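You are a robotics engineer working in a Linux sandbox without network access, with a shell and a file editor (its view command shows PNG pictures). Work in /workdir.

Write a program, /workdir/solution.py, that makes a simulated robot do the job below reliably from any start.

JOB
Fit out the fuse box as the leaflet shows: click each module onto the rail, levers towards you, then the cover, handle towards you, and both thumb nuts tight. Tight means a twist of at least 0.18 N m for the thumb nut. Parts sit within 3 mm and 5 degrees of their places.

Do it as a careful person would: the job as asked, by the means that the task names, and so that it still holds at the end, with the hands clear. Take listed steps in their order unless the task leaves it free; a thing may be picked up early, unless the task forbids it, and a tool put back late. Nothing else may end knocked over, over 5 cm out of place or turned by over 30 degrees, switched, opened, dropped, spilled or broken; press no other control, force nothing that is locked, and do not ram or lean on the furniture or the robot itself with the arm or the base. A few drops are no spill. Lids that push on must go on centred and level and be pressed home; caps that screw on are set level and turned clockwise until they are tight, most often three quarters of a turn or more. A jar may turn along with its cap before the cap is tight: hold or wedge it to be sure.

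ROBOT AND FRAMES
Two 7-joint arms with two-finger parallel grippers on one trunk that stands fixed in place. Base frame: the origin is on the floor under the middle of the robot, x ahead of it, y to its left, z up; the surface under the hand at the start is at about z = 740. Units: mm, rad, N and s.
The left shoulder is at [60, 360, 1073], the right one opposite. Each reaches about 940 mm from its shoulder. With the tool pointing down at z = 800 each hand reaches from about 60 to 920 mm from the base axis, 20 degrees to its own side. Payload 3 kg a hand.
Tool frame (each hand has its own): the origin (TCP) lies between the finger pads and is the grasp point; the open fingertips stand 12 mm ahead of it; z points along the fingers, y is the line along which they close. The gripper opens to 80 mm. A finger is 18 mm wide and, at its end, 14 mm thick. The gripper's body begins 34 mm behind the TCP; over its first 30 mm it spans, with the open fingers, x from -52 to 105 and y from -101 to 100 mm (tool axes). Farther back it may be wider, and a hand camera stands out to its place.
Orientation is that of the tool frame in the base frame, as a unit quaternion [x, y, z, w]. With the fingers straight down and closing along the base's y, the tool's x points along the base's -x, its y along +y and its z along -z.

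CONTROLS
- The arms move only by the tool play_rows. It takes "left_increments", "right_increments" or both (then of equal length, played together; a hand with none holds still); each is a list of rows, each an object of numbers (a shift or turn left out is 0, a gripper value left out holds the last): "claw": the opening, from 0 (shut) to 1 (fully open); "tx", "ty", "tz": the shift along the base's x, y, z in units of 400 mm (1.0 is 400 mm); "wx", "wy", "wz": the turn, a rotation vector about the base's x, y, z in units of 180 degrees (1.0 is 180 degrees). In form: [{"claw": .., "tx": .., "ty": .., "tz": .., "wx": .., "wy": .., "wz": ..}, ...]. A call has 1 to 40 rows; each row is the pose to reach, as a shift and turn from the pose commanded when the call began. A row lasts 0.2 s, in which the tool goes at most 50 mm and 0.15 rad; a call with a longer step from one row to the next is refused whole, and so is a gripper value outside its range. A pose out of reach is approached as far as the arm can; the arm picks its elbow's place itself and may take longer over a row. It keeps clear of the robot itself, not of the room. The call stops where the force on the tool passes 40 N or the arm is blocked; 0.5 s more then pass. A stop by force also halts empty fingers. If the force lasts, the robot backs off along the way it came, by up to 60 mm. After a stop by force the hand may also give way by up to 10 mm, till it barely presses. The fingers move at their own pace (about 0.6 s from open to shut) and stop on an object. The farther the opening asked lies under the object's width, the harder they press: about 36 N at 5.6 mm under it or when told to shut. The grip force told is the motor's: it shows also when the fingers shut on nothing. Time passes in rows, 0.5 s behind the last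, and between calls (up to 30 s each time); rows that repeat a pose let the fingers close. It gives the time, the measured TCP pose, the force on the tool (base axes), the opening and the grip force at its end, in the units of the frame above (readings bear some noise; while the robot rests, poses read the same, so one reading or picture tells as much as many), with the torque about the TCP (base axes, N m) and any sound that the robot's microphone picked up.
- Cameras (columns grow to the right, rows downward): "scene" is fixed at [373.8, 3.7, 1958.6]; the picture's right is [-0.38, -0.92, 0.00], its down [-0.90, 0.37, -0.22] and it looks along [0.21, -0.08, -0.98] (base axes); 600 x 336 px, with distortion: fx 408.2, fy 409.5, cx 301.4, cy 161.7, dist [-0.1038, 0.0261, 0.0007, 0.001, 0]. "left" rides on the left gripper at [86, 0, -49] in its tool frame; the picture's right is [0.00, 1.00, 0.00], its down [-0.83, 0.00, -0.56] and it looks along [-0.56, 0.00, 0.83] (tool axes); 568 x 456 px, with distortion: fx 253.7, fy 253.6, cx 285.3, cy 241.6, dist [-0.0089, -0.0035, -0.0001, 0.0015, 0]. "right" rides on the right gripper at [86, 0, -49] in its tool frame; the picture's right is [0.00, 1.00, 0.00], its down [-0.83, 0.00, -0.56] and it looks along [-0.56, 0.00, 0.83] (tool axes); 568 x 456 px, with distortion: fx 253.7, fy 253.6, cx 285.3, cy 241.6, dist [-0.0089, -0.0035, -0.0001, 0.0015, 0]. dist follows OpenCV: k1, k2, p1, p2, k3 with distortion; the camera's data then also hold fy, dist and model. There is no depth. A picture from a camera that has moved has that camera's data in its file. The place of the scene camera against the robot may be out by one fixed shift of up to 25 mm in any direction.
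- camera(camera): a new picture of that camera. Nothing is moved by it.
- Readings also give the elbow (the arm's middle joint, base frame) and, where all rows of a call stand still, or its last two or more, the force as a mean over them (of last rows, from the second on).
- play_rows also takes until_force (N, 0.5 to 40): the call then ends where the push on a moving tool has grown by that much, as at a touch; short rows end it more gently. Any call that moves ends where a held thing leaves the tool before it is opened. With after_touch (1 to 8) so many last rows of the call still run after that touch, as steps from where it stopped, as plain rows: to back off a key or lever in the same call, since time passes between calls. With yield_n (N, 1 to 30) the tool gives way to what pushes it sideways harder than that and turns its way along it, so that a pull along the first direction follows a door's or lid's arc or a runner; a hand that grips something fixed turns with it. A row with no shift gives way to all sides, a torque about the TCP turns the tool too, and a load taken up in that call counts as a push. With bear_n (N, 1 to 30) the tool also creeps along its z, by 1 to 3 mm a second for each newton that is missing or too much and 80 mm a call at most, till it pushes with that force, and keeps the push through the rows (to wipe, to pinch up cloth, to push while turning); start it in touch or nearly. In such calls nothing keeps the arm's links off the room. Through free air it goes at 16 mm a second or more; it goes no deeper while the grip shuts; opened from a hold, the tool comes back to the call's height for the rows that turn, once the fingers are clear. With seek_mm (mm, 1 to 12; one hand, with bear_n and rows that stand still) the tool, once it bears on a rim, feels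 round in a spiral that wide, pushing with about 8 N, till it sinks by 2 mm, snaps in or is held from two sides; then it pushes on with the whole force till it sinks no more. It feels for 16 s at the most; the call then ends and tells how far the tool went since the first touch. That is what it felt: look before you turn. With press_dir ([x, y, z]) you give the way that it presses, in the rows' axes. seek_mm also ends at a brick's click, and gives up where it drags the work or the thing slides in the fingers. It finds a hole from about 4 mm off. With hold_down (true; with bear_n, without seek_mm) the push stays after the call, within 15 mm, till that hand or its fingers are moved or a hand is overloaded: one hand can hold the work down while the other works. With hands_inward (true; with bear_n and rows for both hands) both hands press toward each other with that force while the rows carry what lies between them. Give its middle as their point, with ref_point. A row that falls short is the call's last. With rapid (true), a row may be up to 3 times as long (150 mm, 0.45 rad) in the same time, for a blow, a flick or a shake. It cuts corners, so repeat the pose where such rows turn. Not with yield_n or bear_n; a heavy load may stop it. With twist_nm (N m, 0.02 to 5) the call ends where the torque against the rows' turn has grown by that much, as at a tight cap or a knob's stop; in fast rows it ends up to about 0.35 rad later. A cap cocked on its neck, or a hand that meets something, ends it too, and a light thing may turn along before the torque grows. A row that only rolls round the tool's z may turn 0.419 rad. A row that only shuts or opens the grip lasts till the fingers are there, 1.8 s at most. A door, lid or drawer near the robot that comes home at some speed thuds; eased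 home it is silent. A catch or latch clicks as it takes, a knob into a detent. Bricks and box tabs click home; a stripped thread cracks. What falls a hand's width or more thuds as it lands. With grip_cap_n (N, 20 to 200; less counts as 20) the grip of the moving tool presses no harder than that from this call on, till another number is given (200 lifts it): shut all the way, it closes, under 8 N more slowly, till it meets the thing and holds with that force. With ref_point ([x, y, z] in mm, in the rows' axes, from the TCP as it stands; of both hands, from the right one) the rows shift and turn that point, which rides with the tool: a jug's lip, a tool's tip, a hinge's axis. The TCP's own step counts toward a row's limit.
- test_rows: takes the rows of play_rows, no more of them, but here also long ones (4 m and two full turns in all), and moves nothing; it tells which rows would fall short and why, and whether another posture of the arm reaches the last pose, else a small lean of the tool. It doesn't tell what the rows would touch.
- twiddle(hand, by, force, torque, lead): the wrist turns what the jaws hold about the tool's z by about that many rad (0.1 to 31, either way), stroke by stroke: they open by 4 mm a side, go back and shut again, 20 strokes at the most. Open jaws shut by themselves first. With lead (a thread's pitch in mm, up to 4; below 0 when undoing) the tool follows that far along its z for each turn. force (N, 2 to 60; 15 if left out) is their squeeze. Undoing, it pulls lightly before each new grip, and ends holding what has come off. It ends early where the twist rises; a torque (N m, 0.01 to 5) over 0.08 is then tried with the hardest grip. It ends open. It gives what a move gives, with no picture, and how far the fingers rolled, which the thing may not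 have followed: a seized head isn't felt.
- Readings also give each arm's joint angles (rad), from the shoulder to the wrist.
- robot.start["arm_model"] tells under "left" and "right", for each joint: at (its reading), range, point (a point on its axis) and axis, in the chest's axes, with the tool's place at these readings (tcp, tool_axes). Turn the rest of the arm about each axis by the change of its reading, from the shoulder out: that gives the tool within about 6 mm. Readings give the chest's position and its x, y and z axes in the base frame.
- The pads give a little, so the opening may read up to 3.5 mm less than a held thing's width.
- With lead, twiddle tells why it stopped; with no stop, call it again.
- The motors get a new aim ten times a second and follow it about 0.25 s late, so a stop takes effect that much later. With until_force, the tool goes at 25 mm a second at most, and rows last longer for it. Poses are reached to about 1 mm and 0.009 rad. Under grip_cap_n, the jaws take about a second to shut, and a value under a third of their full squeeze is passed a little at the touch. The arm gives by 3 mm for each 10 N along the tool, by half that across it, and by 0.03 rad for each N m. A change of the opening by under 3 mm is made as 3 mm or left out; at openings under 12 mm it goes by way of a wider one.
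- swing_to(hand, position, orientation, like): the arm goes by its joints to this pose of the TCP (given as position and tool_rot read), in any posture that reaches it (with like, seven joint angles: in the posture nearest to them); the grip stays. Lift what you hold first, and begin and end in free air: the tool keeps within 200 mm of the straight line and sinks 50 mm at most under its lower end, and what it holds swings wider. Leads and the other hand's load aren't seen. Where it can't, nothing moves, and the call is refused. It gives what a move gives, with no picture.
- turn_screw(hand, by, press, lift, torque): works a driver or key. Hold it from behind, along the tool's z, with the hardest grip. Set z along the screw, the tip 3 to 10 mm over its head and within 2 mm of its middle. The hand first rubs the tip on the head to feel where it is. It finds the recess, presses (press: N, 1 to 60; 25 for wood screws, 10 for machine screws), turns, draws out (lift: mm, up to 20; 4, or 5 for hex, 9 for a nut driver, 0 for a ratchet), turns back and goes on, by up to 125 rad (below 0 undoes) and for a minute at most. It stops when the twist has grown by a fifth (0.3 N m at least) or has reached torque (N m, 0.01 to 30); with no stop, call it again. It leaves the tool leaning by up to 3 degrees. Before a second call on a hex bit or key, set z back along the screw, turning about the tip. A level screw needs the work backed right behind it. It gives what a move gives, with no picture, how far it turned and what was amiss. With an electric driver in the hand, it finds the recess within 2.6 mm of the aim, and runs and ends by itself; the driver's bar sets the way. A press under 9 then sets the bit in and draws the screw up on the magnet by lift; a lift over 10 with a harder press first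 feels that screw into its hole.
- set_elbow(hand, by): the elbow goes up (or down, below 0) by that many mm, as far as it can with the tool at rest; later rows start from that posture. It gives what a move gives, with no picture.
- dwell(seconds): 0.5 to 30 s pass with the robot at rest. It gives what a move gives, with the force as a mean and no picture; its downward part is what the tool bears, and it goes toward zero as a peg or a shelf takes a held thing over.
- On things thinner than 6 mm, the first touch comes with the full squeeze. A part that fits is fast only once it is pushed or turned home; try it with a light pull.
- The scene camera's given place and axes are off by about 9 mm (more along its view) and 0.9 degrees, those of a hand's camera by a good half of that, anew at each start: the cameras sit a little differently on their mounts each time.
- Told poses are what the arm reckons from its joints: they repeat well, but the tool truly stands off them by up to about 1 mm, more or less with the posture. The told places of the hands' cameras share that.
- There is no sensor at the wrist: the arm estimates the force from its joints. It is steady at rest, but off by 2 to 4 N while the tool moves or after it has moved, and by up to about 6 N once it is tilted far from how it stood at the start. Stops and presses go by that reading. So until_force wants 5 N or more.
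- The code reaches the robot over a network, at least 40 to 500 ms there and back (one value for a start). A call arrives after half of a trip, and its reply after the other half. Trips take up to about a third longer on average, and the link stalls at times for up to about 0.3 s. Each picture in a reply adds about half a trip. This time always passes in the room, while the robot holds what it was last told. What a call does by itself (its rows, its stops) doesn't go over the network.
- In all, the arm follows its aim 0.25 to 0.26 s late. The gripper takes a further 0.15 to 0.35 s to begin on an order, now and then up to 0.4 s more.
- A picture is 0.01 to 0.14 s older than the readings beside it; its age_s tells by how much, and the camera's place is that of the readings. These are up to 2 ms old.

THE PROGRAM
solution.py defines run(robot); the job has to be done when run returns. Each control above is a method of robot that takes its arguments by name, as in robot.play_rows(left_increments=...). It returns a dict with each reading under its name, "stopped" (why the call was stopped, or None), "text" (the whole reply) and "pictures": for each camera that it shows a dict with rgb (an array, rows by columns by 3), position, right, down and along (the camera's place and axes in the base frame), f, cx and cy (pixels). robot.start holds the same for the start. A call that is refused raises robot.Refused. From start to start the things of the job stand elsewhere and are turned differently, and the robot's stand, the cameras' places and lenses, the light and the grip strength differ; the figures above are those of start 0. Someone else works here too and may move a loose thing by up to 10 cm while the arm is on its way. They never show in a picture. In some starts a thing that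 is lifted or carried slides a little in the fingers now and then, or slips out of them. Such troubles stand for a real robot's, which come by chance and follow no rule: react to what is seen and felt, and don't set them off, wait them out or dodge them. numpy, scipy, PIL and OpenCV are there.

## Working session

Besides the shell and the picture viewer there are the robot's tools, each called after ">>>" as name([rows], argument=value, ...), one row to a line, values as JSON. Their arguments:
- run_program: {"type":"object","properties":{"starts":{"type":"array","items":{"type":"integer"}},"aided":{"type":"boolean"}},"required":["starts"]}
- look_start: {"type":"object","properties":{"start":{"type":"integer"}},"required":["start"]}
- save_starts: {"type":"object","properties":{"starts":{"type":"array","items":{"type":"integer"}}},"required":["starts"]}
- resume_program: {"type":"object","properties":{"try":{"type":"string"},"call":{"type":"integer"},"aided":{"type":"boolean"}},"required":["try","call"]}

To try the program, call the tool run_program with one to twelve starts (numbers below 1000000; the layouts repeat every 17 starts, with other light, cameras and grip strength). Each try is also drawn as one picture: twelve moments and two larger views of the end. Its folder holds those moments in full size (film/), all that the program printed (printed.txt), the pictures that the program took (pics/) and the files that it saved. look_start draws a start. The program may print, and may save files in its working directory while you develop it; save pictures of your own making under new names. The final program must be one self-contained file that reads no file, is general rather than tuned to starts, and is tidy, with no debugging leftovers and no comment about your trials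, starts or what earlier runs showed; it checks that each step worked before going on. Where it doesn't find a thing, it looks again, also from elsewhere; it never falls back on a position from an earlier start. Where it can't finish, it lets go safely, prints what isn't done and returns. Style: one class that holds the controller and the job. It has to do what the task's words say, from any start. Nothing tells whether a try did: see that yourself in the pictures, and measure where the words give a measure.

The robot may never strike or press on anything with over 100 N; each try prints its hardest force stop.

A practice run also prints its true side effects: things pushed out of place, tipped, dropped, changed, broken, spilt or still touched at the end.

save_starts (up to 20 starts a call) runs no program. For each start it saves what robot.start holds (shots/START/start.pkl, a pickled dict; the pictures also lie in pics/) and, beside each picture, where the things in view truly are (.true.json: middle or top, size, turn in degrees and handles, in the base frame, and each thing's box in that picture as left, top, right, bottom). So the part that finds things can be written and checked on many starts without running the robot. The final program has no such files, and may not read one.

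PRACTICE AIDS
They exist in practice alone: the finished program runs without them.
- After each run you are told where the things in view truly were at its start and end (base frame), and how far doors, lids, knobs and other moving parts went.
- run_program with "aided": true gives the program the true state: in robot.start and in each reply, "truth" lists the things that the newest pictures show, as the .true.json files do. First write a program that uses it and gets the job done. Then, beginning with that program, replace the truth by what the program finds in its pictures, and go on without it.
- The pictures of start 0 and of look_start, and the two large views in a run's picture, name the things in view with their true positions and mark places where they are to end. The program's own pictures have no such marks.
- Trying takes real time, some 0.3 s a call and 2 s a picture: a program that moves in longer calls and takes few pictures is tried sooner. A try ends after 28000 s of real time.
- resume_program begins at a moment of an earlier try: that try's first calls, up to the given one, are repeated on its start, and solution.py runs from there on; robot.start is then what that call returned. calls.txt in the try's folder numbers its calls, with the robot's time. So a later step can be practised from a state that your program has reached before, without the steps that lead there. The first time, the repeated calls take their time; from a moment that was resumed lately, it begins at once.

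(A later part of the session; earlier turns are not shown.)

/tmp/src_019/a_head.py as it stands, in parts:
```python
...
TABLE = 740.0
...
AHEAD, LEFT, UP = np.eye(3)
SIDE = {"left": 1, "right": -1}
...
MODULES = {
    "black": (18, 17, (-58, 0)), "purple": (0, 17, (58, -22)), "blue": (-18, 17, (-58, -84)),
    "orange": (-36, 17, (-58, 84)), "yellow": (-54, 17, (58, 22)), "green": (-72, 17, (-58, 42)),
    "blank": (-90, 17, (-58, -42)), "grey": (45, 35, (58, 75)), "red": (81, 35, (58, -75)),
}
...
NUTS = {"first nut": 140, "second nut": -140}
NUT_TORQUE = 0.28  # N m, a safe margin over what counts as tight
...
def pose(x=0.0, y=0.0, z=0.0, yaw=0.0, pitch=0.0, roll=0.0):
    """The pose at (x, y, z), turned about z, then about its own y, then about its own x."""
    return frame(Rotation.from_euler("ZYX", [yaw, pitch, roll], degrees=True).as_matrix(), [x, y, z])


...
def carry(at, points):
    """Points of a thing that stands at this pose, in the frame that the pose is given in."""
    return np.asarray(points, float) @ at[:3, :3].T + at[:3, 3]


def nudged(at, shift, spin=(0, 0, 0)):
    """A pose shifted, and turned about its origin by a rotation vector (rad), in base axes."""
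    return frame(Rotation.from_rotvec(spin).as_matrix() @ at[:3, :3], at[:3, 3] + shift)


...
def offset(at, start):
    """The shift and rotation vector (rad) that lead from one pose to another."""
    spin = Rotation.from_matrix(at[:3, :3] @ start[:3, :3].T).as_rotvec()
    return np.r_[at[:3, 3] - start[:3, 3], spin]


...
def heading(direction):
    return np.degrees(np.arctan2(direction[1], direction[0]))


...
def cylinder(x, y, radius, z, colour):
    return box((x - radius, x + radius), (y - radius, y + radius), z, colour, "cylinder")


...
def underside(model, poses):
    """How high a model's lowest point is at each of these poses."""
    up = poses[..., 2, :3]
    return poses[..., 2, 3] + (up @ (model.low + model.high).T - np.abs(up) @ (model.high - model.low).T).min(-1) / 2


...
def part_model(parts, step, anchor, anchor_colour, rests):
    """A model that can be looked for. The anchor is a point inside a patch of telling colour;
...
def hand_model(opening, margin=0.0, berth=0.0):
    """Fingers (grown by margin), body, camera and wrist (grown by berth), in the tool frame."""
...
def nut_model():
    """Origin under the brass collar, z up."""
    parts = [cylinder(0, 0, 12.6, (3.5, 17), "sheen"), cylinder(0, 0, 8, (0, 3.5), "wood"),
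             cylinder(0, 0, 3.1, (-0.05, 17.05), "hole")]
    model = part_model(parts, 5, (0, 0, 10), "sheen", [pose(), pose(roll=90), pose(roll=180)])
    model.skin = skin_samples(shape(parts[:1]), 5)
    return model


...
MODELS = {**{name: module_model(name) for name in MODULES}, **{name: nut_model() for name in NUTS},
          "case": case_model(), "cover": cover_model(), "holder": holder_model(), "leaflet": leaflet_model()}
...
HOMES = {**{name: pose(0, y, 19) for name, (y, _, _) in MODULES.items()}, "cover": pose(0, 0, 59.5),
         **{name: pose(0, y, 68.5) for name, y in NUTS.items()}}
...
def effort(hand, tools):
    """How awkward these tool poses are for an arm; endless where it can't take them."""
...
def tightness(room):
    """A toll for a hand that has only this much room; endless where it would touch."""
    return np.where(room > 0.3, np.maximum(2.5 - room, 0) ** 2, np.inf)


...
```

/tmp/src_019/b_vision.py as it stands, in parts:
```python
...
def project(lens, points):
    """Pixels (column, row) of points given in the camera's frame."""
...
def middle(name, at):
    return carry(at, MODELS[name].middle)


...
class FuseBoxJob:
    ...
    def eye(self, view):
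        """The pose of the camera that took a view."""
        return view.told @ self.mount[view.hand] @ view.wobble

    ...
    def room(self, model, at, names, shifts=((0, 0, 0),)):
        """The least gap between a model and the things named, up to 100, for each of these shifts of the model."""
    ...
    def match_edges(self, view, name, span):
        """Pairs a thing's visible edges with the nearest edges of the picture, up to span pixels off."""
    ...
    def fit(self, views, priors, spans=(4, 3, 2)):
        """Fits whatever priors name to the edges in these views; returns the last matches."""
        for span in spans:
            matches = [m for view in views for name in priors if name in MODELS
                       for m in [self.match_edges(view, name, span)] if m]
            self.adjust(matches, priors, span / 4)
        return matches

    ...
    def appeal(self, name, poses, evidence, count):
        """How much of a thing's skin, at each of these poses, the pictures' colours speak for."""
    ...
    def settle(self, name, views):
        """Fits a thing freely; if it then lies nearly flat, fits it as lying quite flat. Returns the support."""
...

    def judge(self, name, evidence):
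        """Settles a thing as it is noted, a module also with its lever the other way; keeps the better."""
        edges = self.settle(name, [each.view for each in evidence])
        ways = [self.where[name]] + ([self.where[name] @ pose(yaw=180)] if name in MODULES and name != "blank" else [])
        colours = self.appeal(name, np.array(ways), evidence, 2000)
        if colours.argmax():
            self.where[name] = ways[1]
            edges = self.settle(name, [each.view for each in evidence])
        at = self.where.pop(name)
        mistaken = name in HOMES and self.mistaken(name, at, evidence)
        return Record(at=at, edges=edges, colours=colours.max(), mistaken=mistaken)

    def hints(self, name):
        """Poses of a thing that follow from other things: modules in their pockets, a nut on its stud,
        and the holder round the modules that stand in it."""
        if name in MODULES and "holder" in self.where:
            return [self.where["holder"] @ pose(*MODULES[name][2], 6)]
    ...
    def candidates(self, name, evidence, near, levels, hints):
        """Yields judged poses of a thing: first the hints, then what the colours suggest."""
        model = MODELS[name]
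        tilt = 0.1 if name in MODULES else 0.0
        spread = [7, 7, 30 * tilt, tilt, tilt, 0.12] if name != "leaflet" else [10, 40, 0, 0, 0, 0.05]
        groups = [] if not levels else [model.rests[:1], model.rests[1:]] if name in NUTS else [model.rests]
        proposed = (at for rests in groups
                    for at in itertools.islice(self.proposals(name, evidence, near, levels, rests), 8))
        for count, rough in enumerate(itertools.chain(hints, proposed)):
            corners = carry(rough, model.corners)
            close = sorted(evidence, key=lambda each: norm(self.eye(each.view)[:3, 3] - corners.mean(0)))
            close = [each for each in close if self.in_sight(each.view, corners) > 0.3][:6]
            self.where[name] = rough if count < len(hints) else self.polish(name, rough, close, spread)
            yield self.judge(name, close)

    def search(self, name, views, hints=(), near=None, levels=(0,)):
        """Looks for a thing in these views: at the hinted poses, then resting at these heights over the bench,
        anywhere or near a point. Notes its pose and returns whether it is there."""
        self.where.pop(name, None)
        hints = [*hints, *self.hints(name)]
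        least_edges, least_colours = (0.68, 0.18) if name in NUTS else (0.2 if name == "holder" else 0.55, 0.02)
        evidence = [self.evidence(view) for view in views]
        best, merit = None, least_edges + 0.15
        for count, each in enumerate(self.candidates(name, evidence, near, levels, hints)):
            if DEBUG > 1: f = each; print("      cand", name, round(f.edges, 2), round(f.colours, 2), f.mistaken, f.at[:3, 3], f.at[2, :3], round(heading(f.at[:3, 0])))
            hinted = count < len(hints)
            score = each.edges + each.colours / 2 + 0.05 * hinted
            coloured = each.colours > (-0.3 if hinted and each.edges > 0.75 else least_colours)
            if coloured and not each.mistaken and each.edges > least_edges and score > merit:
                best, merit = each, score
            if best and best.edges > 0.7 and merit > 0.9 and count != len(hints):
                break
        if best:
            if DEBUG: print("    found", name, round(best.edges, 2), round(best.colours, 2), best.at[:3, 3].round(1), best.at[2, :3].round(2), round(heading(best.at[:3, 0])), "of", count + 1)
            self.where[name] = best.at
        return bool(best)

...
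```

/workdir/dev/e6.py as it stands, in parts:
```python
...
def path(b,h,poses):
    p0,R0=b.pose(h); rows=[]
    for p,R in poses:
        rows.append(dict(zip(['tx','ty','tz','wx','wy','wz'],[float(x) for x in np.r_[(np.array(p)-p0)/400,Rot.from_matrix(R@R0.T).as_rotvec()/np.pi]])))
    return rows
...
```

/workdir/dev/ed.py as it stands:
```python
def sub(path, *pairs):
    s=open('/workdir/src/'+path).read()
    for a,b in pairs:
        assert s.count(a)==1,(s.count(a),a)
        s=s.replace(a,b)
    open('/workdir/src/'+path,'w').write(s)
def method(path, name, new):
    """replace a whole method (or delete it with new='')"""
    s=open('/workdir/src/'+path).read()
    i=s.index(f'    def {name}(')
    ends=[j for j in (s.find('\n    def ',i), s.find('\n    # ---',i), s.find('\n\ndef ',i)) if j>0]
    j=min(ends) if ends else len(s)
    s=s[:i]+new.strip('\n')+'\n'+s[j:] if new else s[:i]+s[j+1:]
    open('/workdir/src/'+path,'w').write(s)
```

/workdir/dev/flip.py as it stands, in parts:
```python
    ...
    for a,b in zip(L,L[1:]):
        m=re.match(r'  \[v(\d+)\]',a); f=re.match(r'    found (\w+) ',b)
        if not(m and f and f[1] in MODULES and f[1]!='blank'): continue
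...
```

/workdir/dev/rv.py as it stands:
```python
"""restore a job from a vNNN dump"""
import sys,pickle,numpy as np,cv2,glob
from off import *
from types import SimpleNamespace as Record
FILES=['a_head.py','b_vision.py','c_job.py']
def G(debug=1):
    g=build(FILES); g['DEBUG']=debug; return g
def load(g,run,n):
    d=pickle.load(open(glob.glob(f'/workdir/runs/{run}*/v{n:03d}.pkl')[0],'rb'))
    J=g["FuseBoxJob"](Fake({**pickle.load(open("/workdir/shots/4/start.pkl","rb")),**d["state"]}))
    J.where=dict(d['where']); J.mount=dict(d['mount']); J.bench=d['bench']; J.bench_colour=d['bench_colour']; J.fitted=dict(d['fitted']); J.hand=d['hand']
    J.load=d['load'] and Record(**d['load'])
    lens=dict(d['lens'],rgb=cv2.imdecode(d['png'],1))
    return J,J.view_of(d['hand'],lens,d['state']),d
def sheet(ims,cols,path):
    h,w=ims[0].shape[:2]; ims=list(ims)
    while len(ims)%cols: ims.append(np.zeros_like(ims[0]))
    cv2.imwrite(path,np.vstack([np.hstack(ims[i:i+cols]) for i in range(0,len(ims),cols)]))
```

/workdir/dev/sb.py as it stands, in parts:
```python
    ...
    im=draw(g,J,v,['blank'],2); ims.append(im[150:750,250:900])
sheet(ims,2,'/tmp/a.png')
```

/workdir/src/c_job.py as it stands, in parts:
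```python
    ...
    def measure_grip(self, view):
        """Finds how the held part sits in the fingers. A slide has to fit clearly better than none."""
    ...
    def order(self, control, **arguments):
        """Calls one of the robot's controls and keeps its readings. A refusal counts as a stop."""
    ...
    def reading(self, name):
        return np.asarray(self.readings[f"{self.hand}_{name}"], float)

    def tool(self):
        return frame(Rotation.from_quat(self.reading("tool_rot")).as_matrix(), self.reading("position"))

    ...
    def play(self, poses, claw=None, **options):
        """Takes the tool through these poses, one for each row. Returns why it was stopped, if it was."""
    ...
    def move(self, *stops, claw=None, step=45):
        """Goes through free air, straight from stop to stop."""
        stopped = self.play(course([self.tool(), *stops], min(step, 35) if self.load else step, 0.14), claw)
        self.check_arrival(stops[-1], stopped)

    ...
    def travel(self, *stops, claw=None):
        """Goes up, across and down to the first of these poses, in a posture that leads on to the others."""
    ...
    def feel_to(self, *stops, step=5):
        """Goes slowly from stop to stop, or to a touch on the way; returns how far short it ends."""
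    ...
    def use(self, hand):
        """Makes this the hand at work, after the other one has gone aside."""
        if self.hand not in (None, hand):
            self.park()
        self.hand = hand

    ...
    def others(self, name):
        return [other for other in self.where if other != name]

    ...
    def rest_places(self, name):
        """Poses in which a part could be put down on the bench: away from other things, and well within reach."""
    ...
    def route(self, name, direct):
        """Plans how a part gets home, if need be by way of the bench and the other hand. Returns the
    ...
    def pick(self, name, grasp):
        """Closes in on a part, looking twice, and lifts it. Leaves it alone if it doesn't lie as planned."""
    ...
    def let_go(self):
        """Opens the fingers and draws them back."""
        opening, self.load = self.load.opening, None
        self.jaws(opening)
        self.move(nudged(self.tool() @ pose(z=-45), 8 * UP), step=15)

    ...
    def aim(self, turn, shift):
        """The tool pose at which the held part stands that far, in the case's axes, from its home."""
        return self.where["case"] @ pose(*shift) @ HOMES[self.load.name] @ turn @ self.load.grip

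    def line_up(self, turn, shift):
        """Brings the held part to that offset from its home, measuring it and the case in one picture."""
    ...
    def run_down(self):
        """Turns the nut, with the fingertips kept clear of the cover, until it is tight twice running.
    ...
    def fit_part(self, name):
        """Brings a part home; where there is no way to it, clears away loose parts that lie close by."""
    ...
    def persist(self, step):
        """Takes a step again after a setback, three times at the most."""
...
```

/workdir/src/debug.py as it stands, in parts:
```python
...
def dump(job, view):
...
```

```bash
cd /workdir/dev; export OMP_NUM_THREADS=1 OPENBLAS_NUM_THREADS=1; grep -n "def draw" -A22 off.py; cat > n2.py <<'EOF'
import re
from rv import *
g=G(1); globals().update({k:v for k,v in g.items() if not k.startswith('__')})
items=[]
for f in sorted(glob.glob('/workdir/runs/0[12][069]_*/printed.txt')):
    L=open(f).read().split('\n'); run=f.split('/')[-2]; seen=set()
    for a,b in zip(L,L[1:]):
        m=re.match(r'  \[v(\d+)\]',a); k=re.match(r'    grip (\w+ nut)',b)
        if m and k and k[1] not in seen: seen.add(k[1]); items.append((run,int(m[1]),k[1]))
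pickle.dump(items,open('/tmp/nutitems.pkl','wb'))
ims=[]
for run,n,name in items:
    J,v,d=load(g,run,n)
    e=J.match_edges(v,name,2)
    u=project(v.lens,carry(inv(J.eye(v)),middle(name,J.where[name]))).astype(int)
    S=4; im=cv2.resize(np.clip(v.lens['rgb'][u[1]-40:u[1]+40,u[0]-50:u[0]+50,::-1]*1.6,0,255).astype(np.uint8),None,fx=S,fy=S,interpolation=cv2.INTER_CUBIC)
    for p in project(v.lens,carry(inv(J.eye(v))@J.where[name],e.points)):
        cv2.circle(im,tuple(((p-u+[50,40]+0.5)*S).astype(int).tolist()),1,(0,255,255),-1)
    cv2.putText(im,f'{run[-8:]} {n}',(5,15),0,0.5,(0,0,255),1)
    ims.append(im); print(run,n,end=''); J.measure_grip(v)
sheet(ims[-12:],4,'/tmp/a.png')
EOF
python n2.py
```

```text
28:def draw(g,J,v,names=None,scale=2,rot=True):
29-    im=cv2.resize(np.asarray(v.lens['rgb'])[:,:,::-1].copy(),None,fx=scale,fy=scale,interpolation=cv2.INTER_CUBIC)
30-    for n in names or J.where:
31-        m=J.match_edges(v,n,2)
32-        if m is None: continue
33-        uv=g['project'](v.lens,g['carry'](np.linalg.inv(J.eye(v))@J.where[n],m.points))
34-        for u,e in zip(uv,m.miss): cv2.circle(im,tuple(int(x) for x in np.round((u+.5)*scale-.5)),1,(0,255,255) if e<1 else (0,0,255),-1)
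35-    return cv2.rotate(im,cv2.ROTATE_180) if rot else im
016_start100 145    grip first nut 0.88 [28, 30, 30, 30, 24, 0, 6, 16, 1, -1, -1, -16] [-1.81  0.29  0.35  0.05 -0.73  0.  ]
016_start100 151    grip second nut 0.9 [20, 21, 20, 20, 11, -14, -14, 0, -5, -6, -13, -12] [-1.12  0.28  0.66  0.02 -0.42  0.  ]
016_start90 100    grip first nut 0.9 [24, 25, 25, 22, 23, -10, -13, 1, -8, 1, -12, -13] [ 0.03  0.19  0.7   0.02 -0.5   0.  ]
016_start90 107    grip second nut 0.91 [26, 26, 26, 26, 22, -12, 3, -13, -7, -12, -6, -16] [-0.83  0.12  0.52  0.02 -0.31  0.  ]
016_start97 131    grip first nut 0.87 [20, 21, 19, 16, 19, -3, 21, -2, -4, 7, 21, -11] [-1.29  0.34  0.72  0.04 -0.72  0.  ]
016_start97 135    grip second nut 0.91 [21, 21, 20, 22, 10, -2, -9, -10, -15, -17, -16, -16] [-0.82  0.33  1.1   0.03  0.15 -0.  ]
019_start106 148    grip first nut 0.89 [24, 24, 24, 23, 18, -13, -10, -8, 1, -5, 0, -13] [-0.57  0.2   0.02  0.02 -0.63  0.  ]
019_start106 152    grip second nut 0.91 [26, 27, 27, 24, 15, 3, 9, -10, -7, -1, -10, -1] [-0.33 -0.17  0.35 -0.01 -0.69 -0.  ]
019_start108 141    grip first nut 0.91 [22, 28, 30, 28, 20, 7, 5, -17, -14, -6, -5, -14] [-2.42  0.01  1.91  0.01 -0.88  0.  ]
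019_start108 148    grip second nut 0.91 [13, 20, 20, 19, 14, 5, -17, -3, -13, -16, -11, -11] [-2.68  0.    2.2  -0.01 -1.   -0.  ]
019_start116 183    grip first nut 0.91 [30, 32, 32, 30, 31, 1, 6, 1, 3, 13, -8, -4] [-1.27  0.13  0.29  0.   -0.72  0.  ]
019_start116 190    grip second nut 0.91 [30, 30, 30, 27, 1, 28, -12, 2, -11, -6, -14, -9] [-0.24  0.14 -0.18  0.01  0.01  0.  ]
020_start119 116    grip first nut 0.91 [25, 27, 27, 26, 22, 20, -10, -12, -8, -7, -17, -8] [-1.56 -0.08  0.83 -0.01 -0.04  0.  ]
020_start119 120    grip second nut 0.9 [23, 26, 26, 27, 25, 22, 1, -12, -14, -9, -13, -11] [-2.93 -0.07  1.56 -0.01 -1.04 -0.  ]
020_start121 126    grip first nut 0.91 [27, 26, 25, 26, 24, 6, 10, -1, -4, -10, -2, -14] [-0.15  0.03  0.14 -0.03 -0.06  0.  ]
020_start121 130    grip second nut 0.91 [24, 25, 25, 21, 25, -4, 3, -5, -17, -11, -12, -12] [-1.29  0.06  0.72  0.   -0.66  0.  ]
020_start122 105    grip first nut 0.91 [28, 30, 30, 27, 28, 6, -4, -14, -15, -16, -6, -9] [-1.15  0.25  0.91  0.05 -0.55  0.  ]
020_start122 109    grip second nut 0.91 [23, 25, 25, 24, 11, 22, -3, -8, -14, -16, -11, -9] [-1.39  0.23  0.69  0.03 -0.24  0.  ]
020_start128 94    grip first nut 0.9 [29, 31, 31, 28, 29, 19, 0, 4, -11, -9, 0, -6] [-0.74  0.22  0.02  0.02 -1.06  0.  ]
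020_start128 98    grip second nut 0.91 [26, 28, 27, 27, 15, -11, 18, -7, -7, -12, -13, -13] [-0.93  0.13 -0.08  0.02 -0.74  0.  ]
```

View /tmp/a.png

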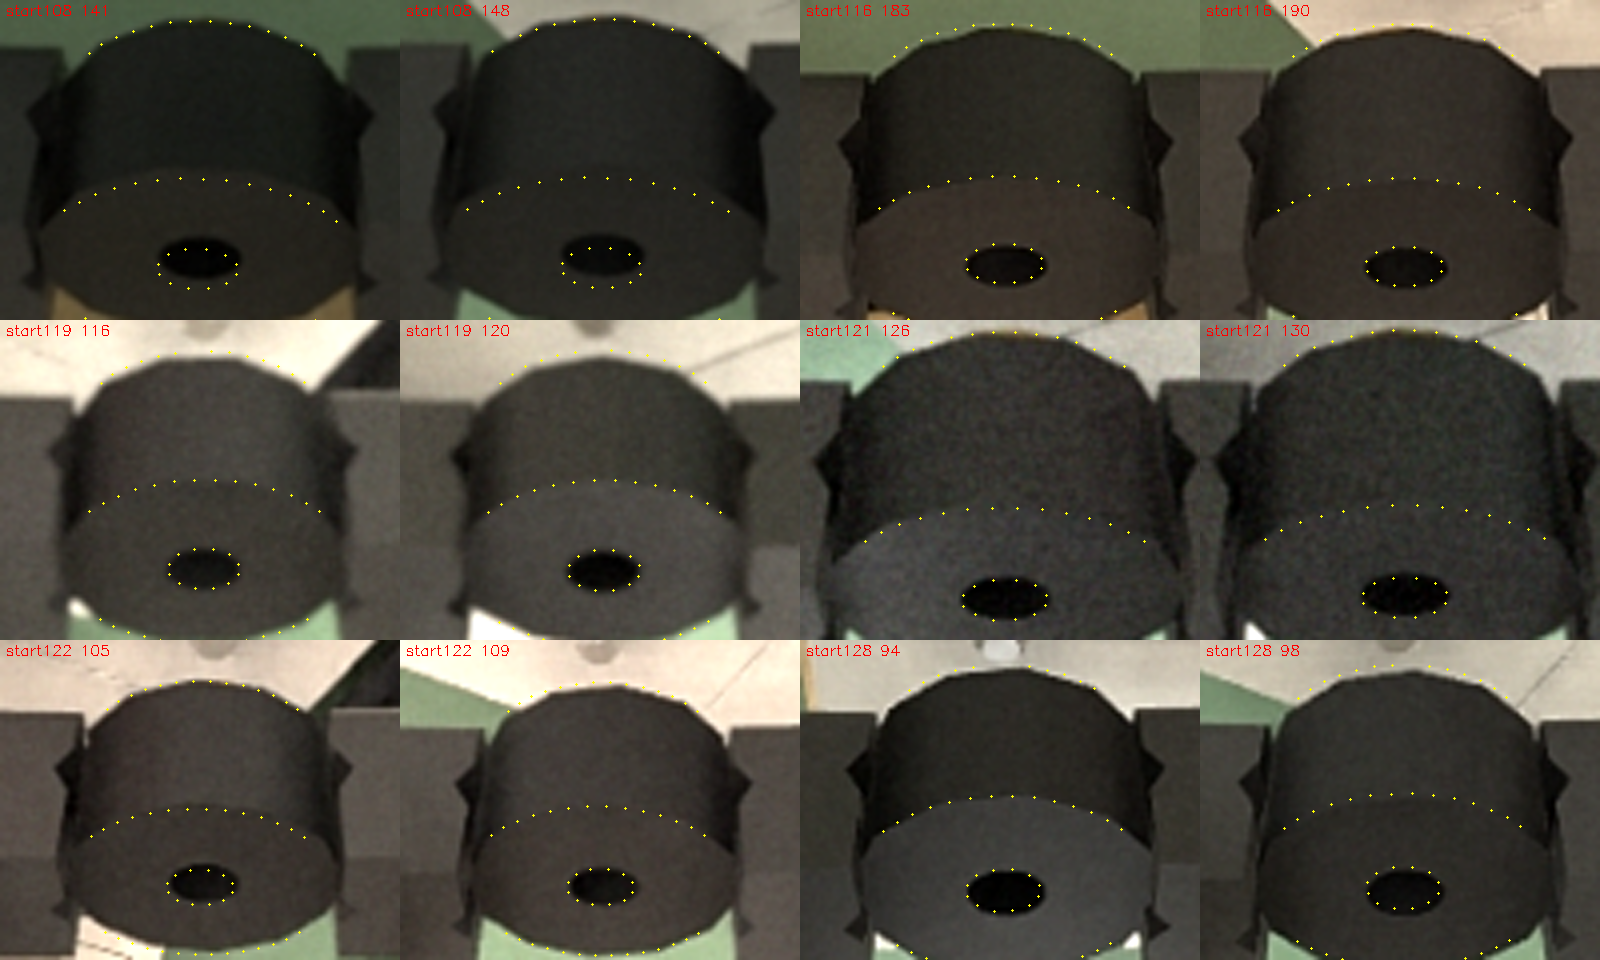

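```bash
cd /workdir; grep -h "^    grip " runs/01[3-9]*/printed.txt runs/020*/printed.txt | grep -v " nut " | python3 -c "
import sys,re,numpy as np
R=[]
for l in sys.stdin:
    m=re.findall(r'\[([^\]]*)\]',l)
    try: v=np.array(m[-1].split(),float)
    except: continue
    if len(v)==6: R.append((l.split()[1],float(l.split()[2]),v))
np.set_printoptions(precision=1,suppress=True)
A=np.array([r[2] for r in R]); print(len(A),'median',np.median(A,0),'mad',np.median(abs(A-np.median(A,0)),0))
for n,e,v in R:
    if np.hypot(v[0],v[2])>2 or abs(v[4])>3: print(n,e,v)
"; grep -h "seek_mm" runs/*/printed.txt | cut -c1-400 | head -10
```

```text
333 median [ 0.1  0.2  0.2 -0.   0.4  0. ] mad [0.3 0.1 0.3 0.1 0.3 0.1]
yellow 0.85 [-2.5  0.3  6.5  0.1 -1.4 -0.1]
blank 0.89 [-5.8  0.   1.8 -0.  -2.5  0. ]
grey 0.88 [-0.4  0.3  5.  -0.1  0.3 -0.1]
purple 0.89 [-0.3  0.2 14.3  0.1  0.1  0.1]
yellow 0.96 [-0.7  0.3 12.3  0.   0.8  0. ]
blank 0.9 [ 2.5 -0.  -0.7 -0.   0.8  0. ]
grey 0.72 [-3.6  0.2 -3.3  0.1 -4.6  0.1]
grey 0.84 [0.8 0.3 5.5 0.1 0.7 0. ]
blank 0.89 [ 2.2 -0.  -1.5  0.   0.7 -0. ]
purple 0.93 [-0.2  0.2  4.8 -0.1  0.6  0.1]
purple 0.84 [ 0.4  0.3  5.2  0.1  1.1 -0. ]
yellow 0.93 [ 0.9  0.3  5.2  0.   1.3 -0.1]
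yellow 0.87 [ 1.1 -0.1  7.5  0.1  1.1 -0.1]
blank 0.86 [ 2.   0.3  2.   0.1  3.6 -0.1]
red 0.86 [-0.3  0.4  2.9 -0.   0.1  0. ]
blank 0.89 [ 1.7 -0.  -1.2  0.   0.4 -0. ]
purple 0.89 [ 1.7  0.1  6.9 -0.1  1.6  0. ]
yellow 0.81 [ 1.1  0.   2.8 -0.1  1.4  0. ]
green 0.86 [ 0.7 -0.   2.6 -0.   0.8 -0.1]
blank 0.87 [ 1.5  0.  -1.4 -0.   0.1  0. ]
purple 0.81 [-2.9  0.1  0.7  0.1 -5.4 -0. ]
orange 0.94 [-3.2  0.1  4.4  0.1 -1.5  0. ]
yellow 0.92 [ 0.3 -0.1  5.2  0.   0.6  0.1]
blank 0.85 [-5.2 -0.   1.2  0.  -2.7 -0. ]
grey 0.86 [-0.   0.2  4.2  0.1  0.2  0. ]
black 0.91 [0.3 0.2 3.1 0.1 0.6 0.1]
yellow 0.87 [-0.9  0.1  1.8 -0.1  0.2  0.1]
green 0.88 [-1.   0.2  5.3  0.  -0.6 -0. ]
grey 0.91 [-0.9 -0.1  1.8  0.1  0.2  0.2]
purple 0.95 [ 2.2  0.1  3.3 -0.1  3.4  0.1]
blank 0.89 [-0.7  0.   2.4 -0.   2.2  0. ]
black 0.75 [-2.5 -0.1  0.8 -0.2  0.1  0.1]
yellow 0.94 [ 1.8  0.3  7.   0.1  1.  -0. ]
blank 0.84 [ 1.4  0.1  5.2 -0.  -4.7 -0.1]
blank 0.9 [-3.2  0.   0.4 -0.  -0.   0. ]
blank 0.9 [ 2.6  0.  -1.5 -0.1  0.5  0. ]
blue 0.87 [-1.9  0.1  7.8  0.  -0.8 -0.1]
orange 0.87 [-1.6 -0.   4.2  0.2 -0.3  0. ]
orange 0.93 [ 0.8  0.2  2.9 -0.2  1.6 -0. ]
purple 0.89 [ 1.   0.5  5.3 -0.1  2.   0.1]
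grey 0.87 [-0.6  0.4  4.7 -0.   0.1 -0.1]
purple 0.93 [-4.1  0.1 -1.7  0.1 -5.  -0. ]
blank 0.87 [-2.5  0.   6.7 -0.1  5.9  0. ]
grey 0.9 [-0.2  0.4  3.2 -0.1  0.5 -0. ]
      > r [ 674.2 -309.5  850.7] miss [ -1.    0.1 -16.2  -0.3  -0.4  -0.3] F [-0.5  1.1  1.7] w 23.4 {'bear_n': 10, 'seek_mm': 3} right hand out of reach, approached as far as the arm can: row 6 (row 6: joint 7 at its end (1 is at the shoulder); short by 0.0 mm and 0.0 rad) the right tool went since the first touch: [0.0, 0.1, 0.0] stopped in row 6 (right hand): it sank and bears again, or is hel
      > r [ 673.3 -312.5  841. ] miss [ 0.   0.  -0.1 -0.1 -0.4 -0. ] F [0.  2.4 1.5] w 22.9 {'bear_n': 10, 'seek_mm': 3} the right tool went since the first touch: [-0.1, 0.0, 0.0] stopped in row 6 (right hand): it sank and bears again, or is held from two sides; the commanded pose is now the measured one
      > r [ 672.7 -310.4  850.4] miss [ -0.6   0.7 -16.5   0.   -0.6  -0.2] F [1.7 1.4 1.5] w 23.4 {'bear_n': 10, 'seek_mm': 3} right hand out of reach, approached as far as the arm can: row 6 (row 6: joint 7 at its end (1 is at the shoulder); short by 0.0 mm and 0.0 rad) the right tool went since the first touch: [-0.1, 0.0, 0.0] stopped in row 6 (right hand): it sank and bears again, or is held 
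```

```bash
cd /workdir; ls shots/4 shots/4/pics; python3 -c "
import json;t=json.load(open('shots/4/pics/000_scene.true.json'));print(type(t));print(json.dumps(t)[:1800])"; cd dev; export OMP_NUM_THREADS=1 OPENBLAS_NUM_THREADS=1; cat > n3.py <<'EOF'
from rv import *
g=G(0); globals().update({k:v for k,v in g.items() if not k.startswith('__')})
items=pickle.load(open('/tmp/nutitems.pkl','rb'))
S=[(load(g,r,n),name) for r,n,name in items]
for rad,z0,z1,hole in [(12.6,3.5,17,3.1),(12.5,3.5,17,3.1),(12.4,3.5,17,3.1),(12.5,4,17,3.1),(12.6,4,17,3.1),(12.5,4,17,3.0),(12.4,3.8,17,3.0),(12.7,4.2,17,3.0)]:
    parts = [cylinder(0, 0, rad, (z0, z1), "sheen"), cylinder(0, 0, 8, (0, z0), "wood"), cylinder(0, 0, hole, (-0.05, z1+.05), "hole")]
    m=part_model(parts, 5, (0, 0, 10), "sheen", [pose()])
    O=[];sc=[]
    for (J,v,d),name in S:
        MODELS[name]=m; e=d['where'][name]; J.where[name]=e
        J.fit([v],{name:(e,v.tool[:3,:3],[2,.4,2,.005,.05,.005])},(5,3,2))
        O.append(offset(inv(v.tool)@J.where[name],inv(v.tool)@e)*[1,1,1,57,57,57]); ed=J.match_edges(v,name,2); sc.append(np.mean(np.exp(-ed.miss**2)))
    print(rad,z0,z1,hole,np.mean(O,0).round(2),np.std(O,0).round(2),np.mean(sc).round(3))
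EOF
python n3.py
```

```text
shots/4:
pics
start.pkl

shots/4/pics:
000_left.json
000_left.png
000_left.true.json
000_right.json
000_right.png
000_right.true.json
000_scene.json
000_scene.png
000_scene.true.json
<class 'dict'>
{"time_s": 0.0, "things": [{"name": "fuse box case", "centre": [781.0, 7.0, 779.0], "size": [360.0, 184.0, 79.0], "yaw": -90.0, "tilt": 0, "foot_top_z": [740.0, 819.0], "box": [231, 91, 323, 183]}, {"name": "fuse box cover", "centre": [842.0, -457.0, 755.0], "size": [329.0, 153.0, 30.0], "yaw": 25.0, "tilt": 0, "foot_top_z": [740.0, 770.0], "box": [271, 48, 352, 75]}, {"name": "red isolator", "centre": [887.0, 257.0, 784.0], "size": [35.0, 80.0, 75.0], "yaw": -113.0, "tilt": 0, "foot_top_z": [746.0, 822.0], "box": [202, 160, 229, 188]}, {"name": "grey trip switch", "centre": [597.0, 236.0, 758.0], "size": [35.0, 80.0, 75.0], "yaw": -86.0, "tilt": 90, "foot_top_z": [740.0, 775.0], "box": [293, 185, 324, 215]}, {"name": "black breaker", "centre": [809.0, 371.0, 784.0], "size": [17.0, 80.0, 75.0], "yaw": -113.0, "tilt": 0, "foot_top_z": [746.0, 822.0], "box": [208, 197, 232, 224]}, {"name": "purple breaker", "centre": [908.0, 306.0, 784.0], "size": [17.0, 80.0, 75.0], "yaw": -113.0, "tilt": 0, "foot_top_z": [746.0, 822.0], "box": [191, 171, 213, 197]}, {"name": "blue breaker", "centre": [777.0, 294.0, 784.0], "size": [17.0, 80.0, 75.0], "yaw": -113.0, "tilt": 0, "foot_top_z": [746.0, 822.0], "box": [231, 181, 254, 207]}, {"name": "orange breaker", "centre": [842.0, 449.0, 784.0], "size": [17.0, 80.0, 75.0], "yaw": -113.0, "tilt": 0, "foot_top_z": [746.0, 822.0], "box": [184, 214, 208, 242]}, {"name": "yellow breaker", "centre": [925.0, 346.0, 784.0], "size": [17.0, 80.0, 75.0], "yaw": -113.0, "tilt": 0, "foot_top_z": [746.0, 822.0], "box": [178, 179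, 201, 205]}, {"name": "green breaker", "centre": [826.0, 410.0, 784.0], "size": [17.0, 80.0, 75.0], "yaw": -113.0, "tilt": 0, "foot_top_z": [746.0, 822.0], "box": [196, 206, 220, 233]}, {"name": "blank module", "centre": [618.0
12.6 3.5 17 3.1 [-1.19  0.13  0.67  0.01 -0.55  0.  ] [0.58 0.13 0.52 0.02 0.26 0.  ] 0.832
12.5 3.5 17 3.1 [-0.96  0.13  0.52  0.02 -0.73  0.  ] [0.56 0.14 0.52 0.02 0.29 0.  ] 0.826
12.4 3.5 17 3.1 [-0.7   0.14  0.35  0.02 -0.89  0.  ] [0.57 0.14 0.54 0.02 0.28 0.  ] 0.823
12.5 4 17 3.1 [ 0.37  0.16 -0.11  0.02 -0.39  0.  ] [0.56 0.16 0.54 0.03 0.19 0.  ] 0.854
12.6 4 17 3.1 [ 0.14  0.16  0.04  0.02 -0.21  0.  ] [0.55 0.16 0.54 0.02 0.18 0.  ] 0.854
12.5 4 17 3.0 [ 0.34  0.15 -0.1   0.02 -0.45  0.  ] [0.51 0.15 0.52 0.02 0.19 0.  ] 0.831
12.4 3.8 17 3.0 [ 0.07  0.14 -0.02  0.02 -0.75  0.  ] [0.52 0.15 0.52 0.02 0.23 0.  ] 0.822
12.7 4.2 17 3.0 [ 0.36  0.15 -0.02  0.02  0.01  0.  ] [0.49 0.15 0.51 0.02 0.2  0.  ] 0.821
```

```bash
cd /workdir; cat > /tmp/e2.py <<'EOF'
import sys; sys.path.insert(0,'/workdir/dev')
from ed import *
sub('a_head.py',('''cylinder(0, 0, 12.6, (3.5, 17), "sheen"), cylinder(0, 0, 8, (0, 3.5), "wood")''','''cylinder(0, 0, 12.6, (4, 17), "sheen"), cylinder(0, 0, 8, (0, 4), "wood")'''))
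method('b_vision.py','judge','''    def judge(self, name, evidence):
        """Settles a thing as it is noted, and keeps it or its reverse: a module's lever is told by
        its colour, and the collar of a nut that lies on its side by its edges."""
        views = [each.view for each in evidence]
        edges, at = self.settle(name, views), self.where[name]
        if name in MODULES and name != "blank":
            if self.appeal(name, np.array([at, at @ pose(yaw=180)]), evidence, 2000).argmax():
                self.where[name] = at @ pose(yaw=180)
                edges, at = self.settle(name, views), self.where[name]
        elif name in NUTS and abs(at[2, 2]) < 0.5 and len(views) > 1:
            self.where[name] = at @ pose(z=21, roll=180)
            edges, at = max((edges, at), (self.settle(name, views), self.where[name]), key=lambda way: way[0])
        del self.where[name]
        mistaken = name in HOMES and self.mistaken(name, at, evidence)
        return Record(at=at, edges=edges, colours=self.appeal(name, at[None], evidence, 2000)[0], mistaken=mistaken)
''')
sub('b_vision.py',
('''        least_edges, least_colours = (0.68, 0.18) if name in NUTS else (0.2 if name == "holder" else 0.55, 0.02)
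''','''        least_edges = 0.68 if name in NUTS else 0.2 if name == "holder" else 0.55
'''),
('''            coloured = each.colours > (-0.3 if hinted and each.edges > 0.75 else least_colours)
''','''            least_colours = 0.18 if name in NUTS and each.edges < 0.8 else 0.02
            coloured = each.colours > (-0.3 if hinted and each.edges > 0.75 else least_colours)
'''),
('''        spread = [7, 7, 30 * tilt, tilt, tilt, 0.12] if name != "leaflet" else [10, 40, 0, 0, 0, 0.05]
''','''        spin = 0.3 if name in NUTS else 0.12
        spread = [7, 7, 30 * tilt, tilt, tilt, spin] if name != "leaflet" else [10, 40, 0, 0, 0, 0.05]
'''))
EOF
python /tmp/e2.py; cd dev; export OMP_NUM_THREADS=1 OPENBLAS_NUM_THREADS=1; cat > n1.py <<'EOF'
from rv import *
g=G(2); globals().update({k:v for k,v in g.items() if not k.startswith('__')})
for first in (110,124,138,152,166,180):
    views=[]
    for n in range(first,first+14):
        J,v,d=load(g,'020_start122',n); views.append(v)
    J,_,d=load(g,'020_start122',123)
    print(J.search('second nut',views))
EOF
python n1.py
```

```text
      cand second nut 0.12 -0.83 False [ 749.75 -237.94  813.62] [0. 0. 1.] 1
      cand second nut 0.6 -0.13 False [ 675.46 -331.44  740.06] [0. 0. 1.] 53
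      cand second nut 0.5 0.02 False [830.8  311.09 740.05] [0. 0. 1.] -91
      cand second nut 0.42 0.03 False [831.61 297.95 740.05] [0. 0. 1.] -91
      cand second nut 0.92 0.11 False [ 669.12 -340.5   752.45] [ 0. -1. -0.] -33
    found second nut 0.92 0.11 [ 669.1 -340.5  752.5] [ 0. -1. -0.] -33 of 5
True
      cand second nut 0.16 -0.71 True [ 750.1  -234.46  807.78] [-0.  0.  1.] 2
      cand second nut 0.63 -0.1 False [ 675.08 -332.02  740.06] [-0.  0.  1.] -15
      cand second nut 0.65 0.03 False [ 681.14 -324.43  752.51] [ 0. -1. -0.] 142
      cand second nut 0.84 0.05 False [ 668.96 -340.71  752.42] [ 0. -1. -0.] -34
      cand second nut 0.66 0.04 False [ 680.6  -323.87  752.49] [ 0. -1. -0.] 145
      cand second nut 0.57 -0.0 False [ 685.46 -328.97  749.14] [0. 1. 0.] -82
    found second nut 0.84 0.05 [ 669.  -340.7  752.4] [ 0. -1. -0.] -34 of 6
True
      cand second nut 0.11 -0.8 True [ 750.85 -235.04  809.71] [-0.  0.  1.] 1
      cand second nut 0.49 -0.06 False [ 675.51 -331.53  740.05] [ 0. -0.  1.] 155
      cand second nut 0.26 0.0 False [832.79 201.9  740.05] [ 0. -0.  1.] 43
      cand second nut 0.79 0.14 False [ 680.08 -322.91  752.48] [ 0. -1. -0.] 148
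      cand second nut 0.92 0.15 False [ 669.09 -340.63  752.42] [ 0. -1. -0.] -32
    found second nut 0.92 0.15 [ 669.1 -340.6  752.4] [ 0. -1. -0.] -32 of 5
True
      cand second nut 0.13 -0.88 False [ 750.01 -237.81  814.22] [ 0. -0.  1.] 1
      cand second nut 0.6 -0.1 False [ 675.29 -331.13  740.06] [0. 0. 1.] 70
      cand second nut 0.58 0.01 False [830.58 310.19 740.05] [-0. -0.  1.] 82
      cand second nut 0.36 0.02 False [838.05 147.73 740.04] [-0.  0.  1.] 0
      cand second nut 0.87 0.13 False [ 669.19 -340.01  752.48] [-0.  1. -0.] 147
    found second nut 0.87 0.13 [ 669.2 -340.   752.5] [-0.  1. -0.] 147 of 5
True
      cand second nut 0.14 -0.87 True [ 749.83 -237.13  812.32] [ 0. -0.  1.] 1
      cand second nut 0.58 -0.12 False [ 675.39 -331.37  740.07] [0. 0. 1.] 2
      cand second nut 0.94 0.15 False [ 669.13 -340.53  752.43] [ 0. -1. -0.] -32
    found second nut 0.94 0.15 [ 669.1 -340.5  752.4] [ 0. -1. -0.] -32 of 3
True
      cand second nut 0.14 -0.55 True [ 751.11 -238.22  812.39] [-0. -0.  1.] 1
      cand second nut 0.63 -0.09 False [ 675.37 -330.99  740.07] [-0.  0.  1.] -4
      cand second nut 0.53 0.02 False [836.09 200.72 740.05] [ 0. -0.  1.] 1
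      cand second nut 0.9 0.11 False [ 669.01 -340.61  752.42] [-0. -1. -0.] -33
    found second nut 0.9 0.11 [ 669.  -340.6  752.4] [-0. -1. -0.] -33 of 4
True
```

```bash
cd /workdir; cat > /tmp/e3.py <<'EOF'
import sys; sys.path.insert(0,'/workdir/dev')
from ed import *
sub('b_vision.py',
('''            least_colours = 0.18 if name in NUTS and each.edges < 0.8 else 0.02
''','''            least_colours = 1.5 * (0.8 - each.edges) if name in NUTS else 0.02
'''))
EOF
python /tmp/e3.py; cat > /tmp/exp1.py <<'EOF'


class Exp(FuseBoxJob):
    def truth(self, tag):
        self.order("camera", camera=self.hand)
        t = self.readings.get("truth")
        t = t.get("things") if isinstance(t, dict) else t
        print("  TRUTH", tag, [(x["name"][-5:], x["centre"], x["yaw"], x["tilt"]) for x in t or [] if "nut" in x["name"] or "fuse" in x["name"]],
              "tool", self.tool()[:3, 3], "yaw", round(heading(self.tool()[:3, 0]), 1), "M", self.reading("moment"), "j7", self.reading("joint angles")[6])

    def twiddle(self, turn, torque):
        out = super().twiddle(turn, torque)
        self.truth("twiddle")
        return out

    def screw_on(self, name, turn):
        self.travel(self.aim(turn, (0, 0, 45)), self.aim(turn, (0, 0, 0)))
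        trials = [(0, 0), (2, 0), (-3, 0), (0, 2.5), (1.2, -1.2), (0, 0)] if name == "first nut" else [(0, 0)]
        for dx, dy in trials:
            self.line_up(turn, (0, 0, 22))
            seat = self.aim(turn, (0, 0, 0)) @ pose(dx, dy)
            self.feel_to(nudged(seat, 16 * UP), nudged(seat, 3 * UP), step=2)
            self.play([self.tool()] * 6, bear_n=6)
            print("    TRIAL", dx, dy, "depth", round(self.tool()[2, 3] - seat[2, 3], 2))
            self.truth("bear")
            t0 = self.readings["time_s"]
            self.play([self.tool()] * 6, bear_n=10, seek_mm=4)
            print("    SEEK depth", round(self.tool()[2, 3] - seat[2, 3], 2), "off", (inv(self.aim(turn, (0, 0, 0))) @ self.tool())[:2, 3], "took", round(self.readings["time_s"] - t0, 1))
            self.truth("seek")
            if len(trials) > 1 and (dx, dy) is not trials[-1]:
                trials_left = True
            self.count = getattr(self, "count", 0) + 1
            if self.count < 6:
                self.move(nudged(self.tool(), 12 * UP), step=4)
        if name == "first nut":
            self.run_down()
            for _ in range(2):
                self.twiddle(3, NUT_TORQUE)
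            self.twiddle(-0.5, 0.18)
        else:
            self.twiddle(4, NUT_TORQUE)
            raise SystemError("done")

    def run(self):
        self.persist(self.begin)
        self.fit_part("cover")
        self.fit_part("first nut")
        name = "second nut"
        leg = self.route(name, True)
        self.use(leg.hand)
        self.pick(name, leg.grasp)
        spot = max((middle(name, at) for at in self.rest_places(name)), key=lambda spot: spot[1] * SIDE[self.hand] > 0)
        tools = np.array([pose(spot[0], spot[1], 768, yaw, 180 + lean) for yaw in range(0, 360, 20) for lean in (-62, 62)])
        cost = effort(self.hand, tools) + tightness(underside(hand_model(40), tools) - TABLE) + [tightness(self.room(hand_model(40), t, self.others(name))[0] - 5) for t in tools]
        self.travel(tools[cost.argmin()])
        self.let_go()
        self.unsure = True
        print("== LYING", self.readings["time_s"])
        try:
            print(self.fit_part(name))
        except SystemError:
            print("done")


def run(robot):
    Exp(robot).run()
EOF
./mk.sh /tmp/exp1.py
```

```text
(no output)
```

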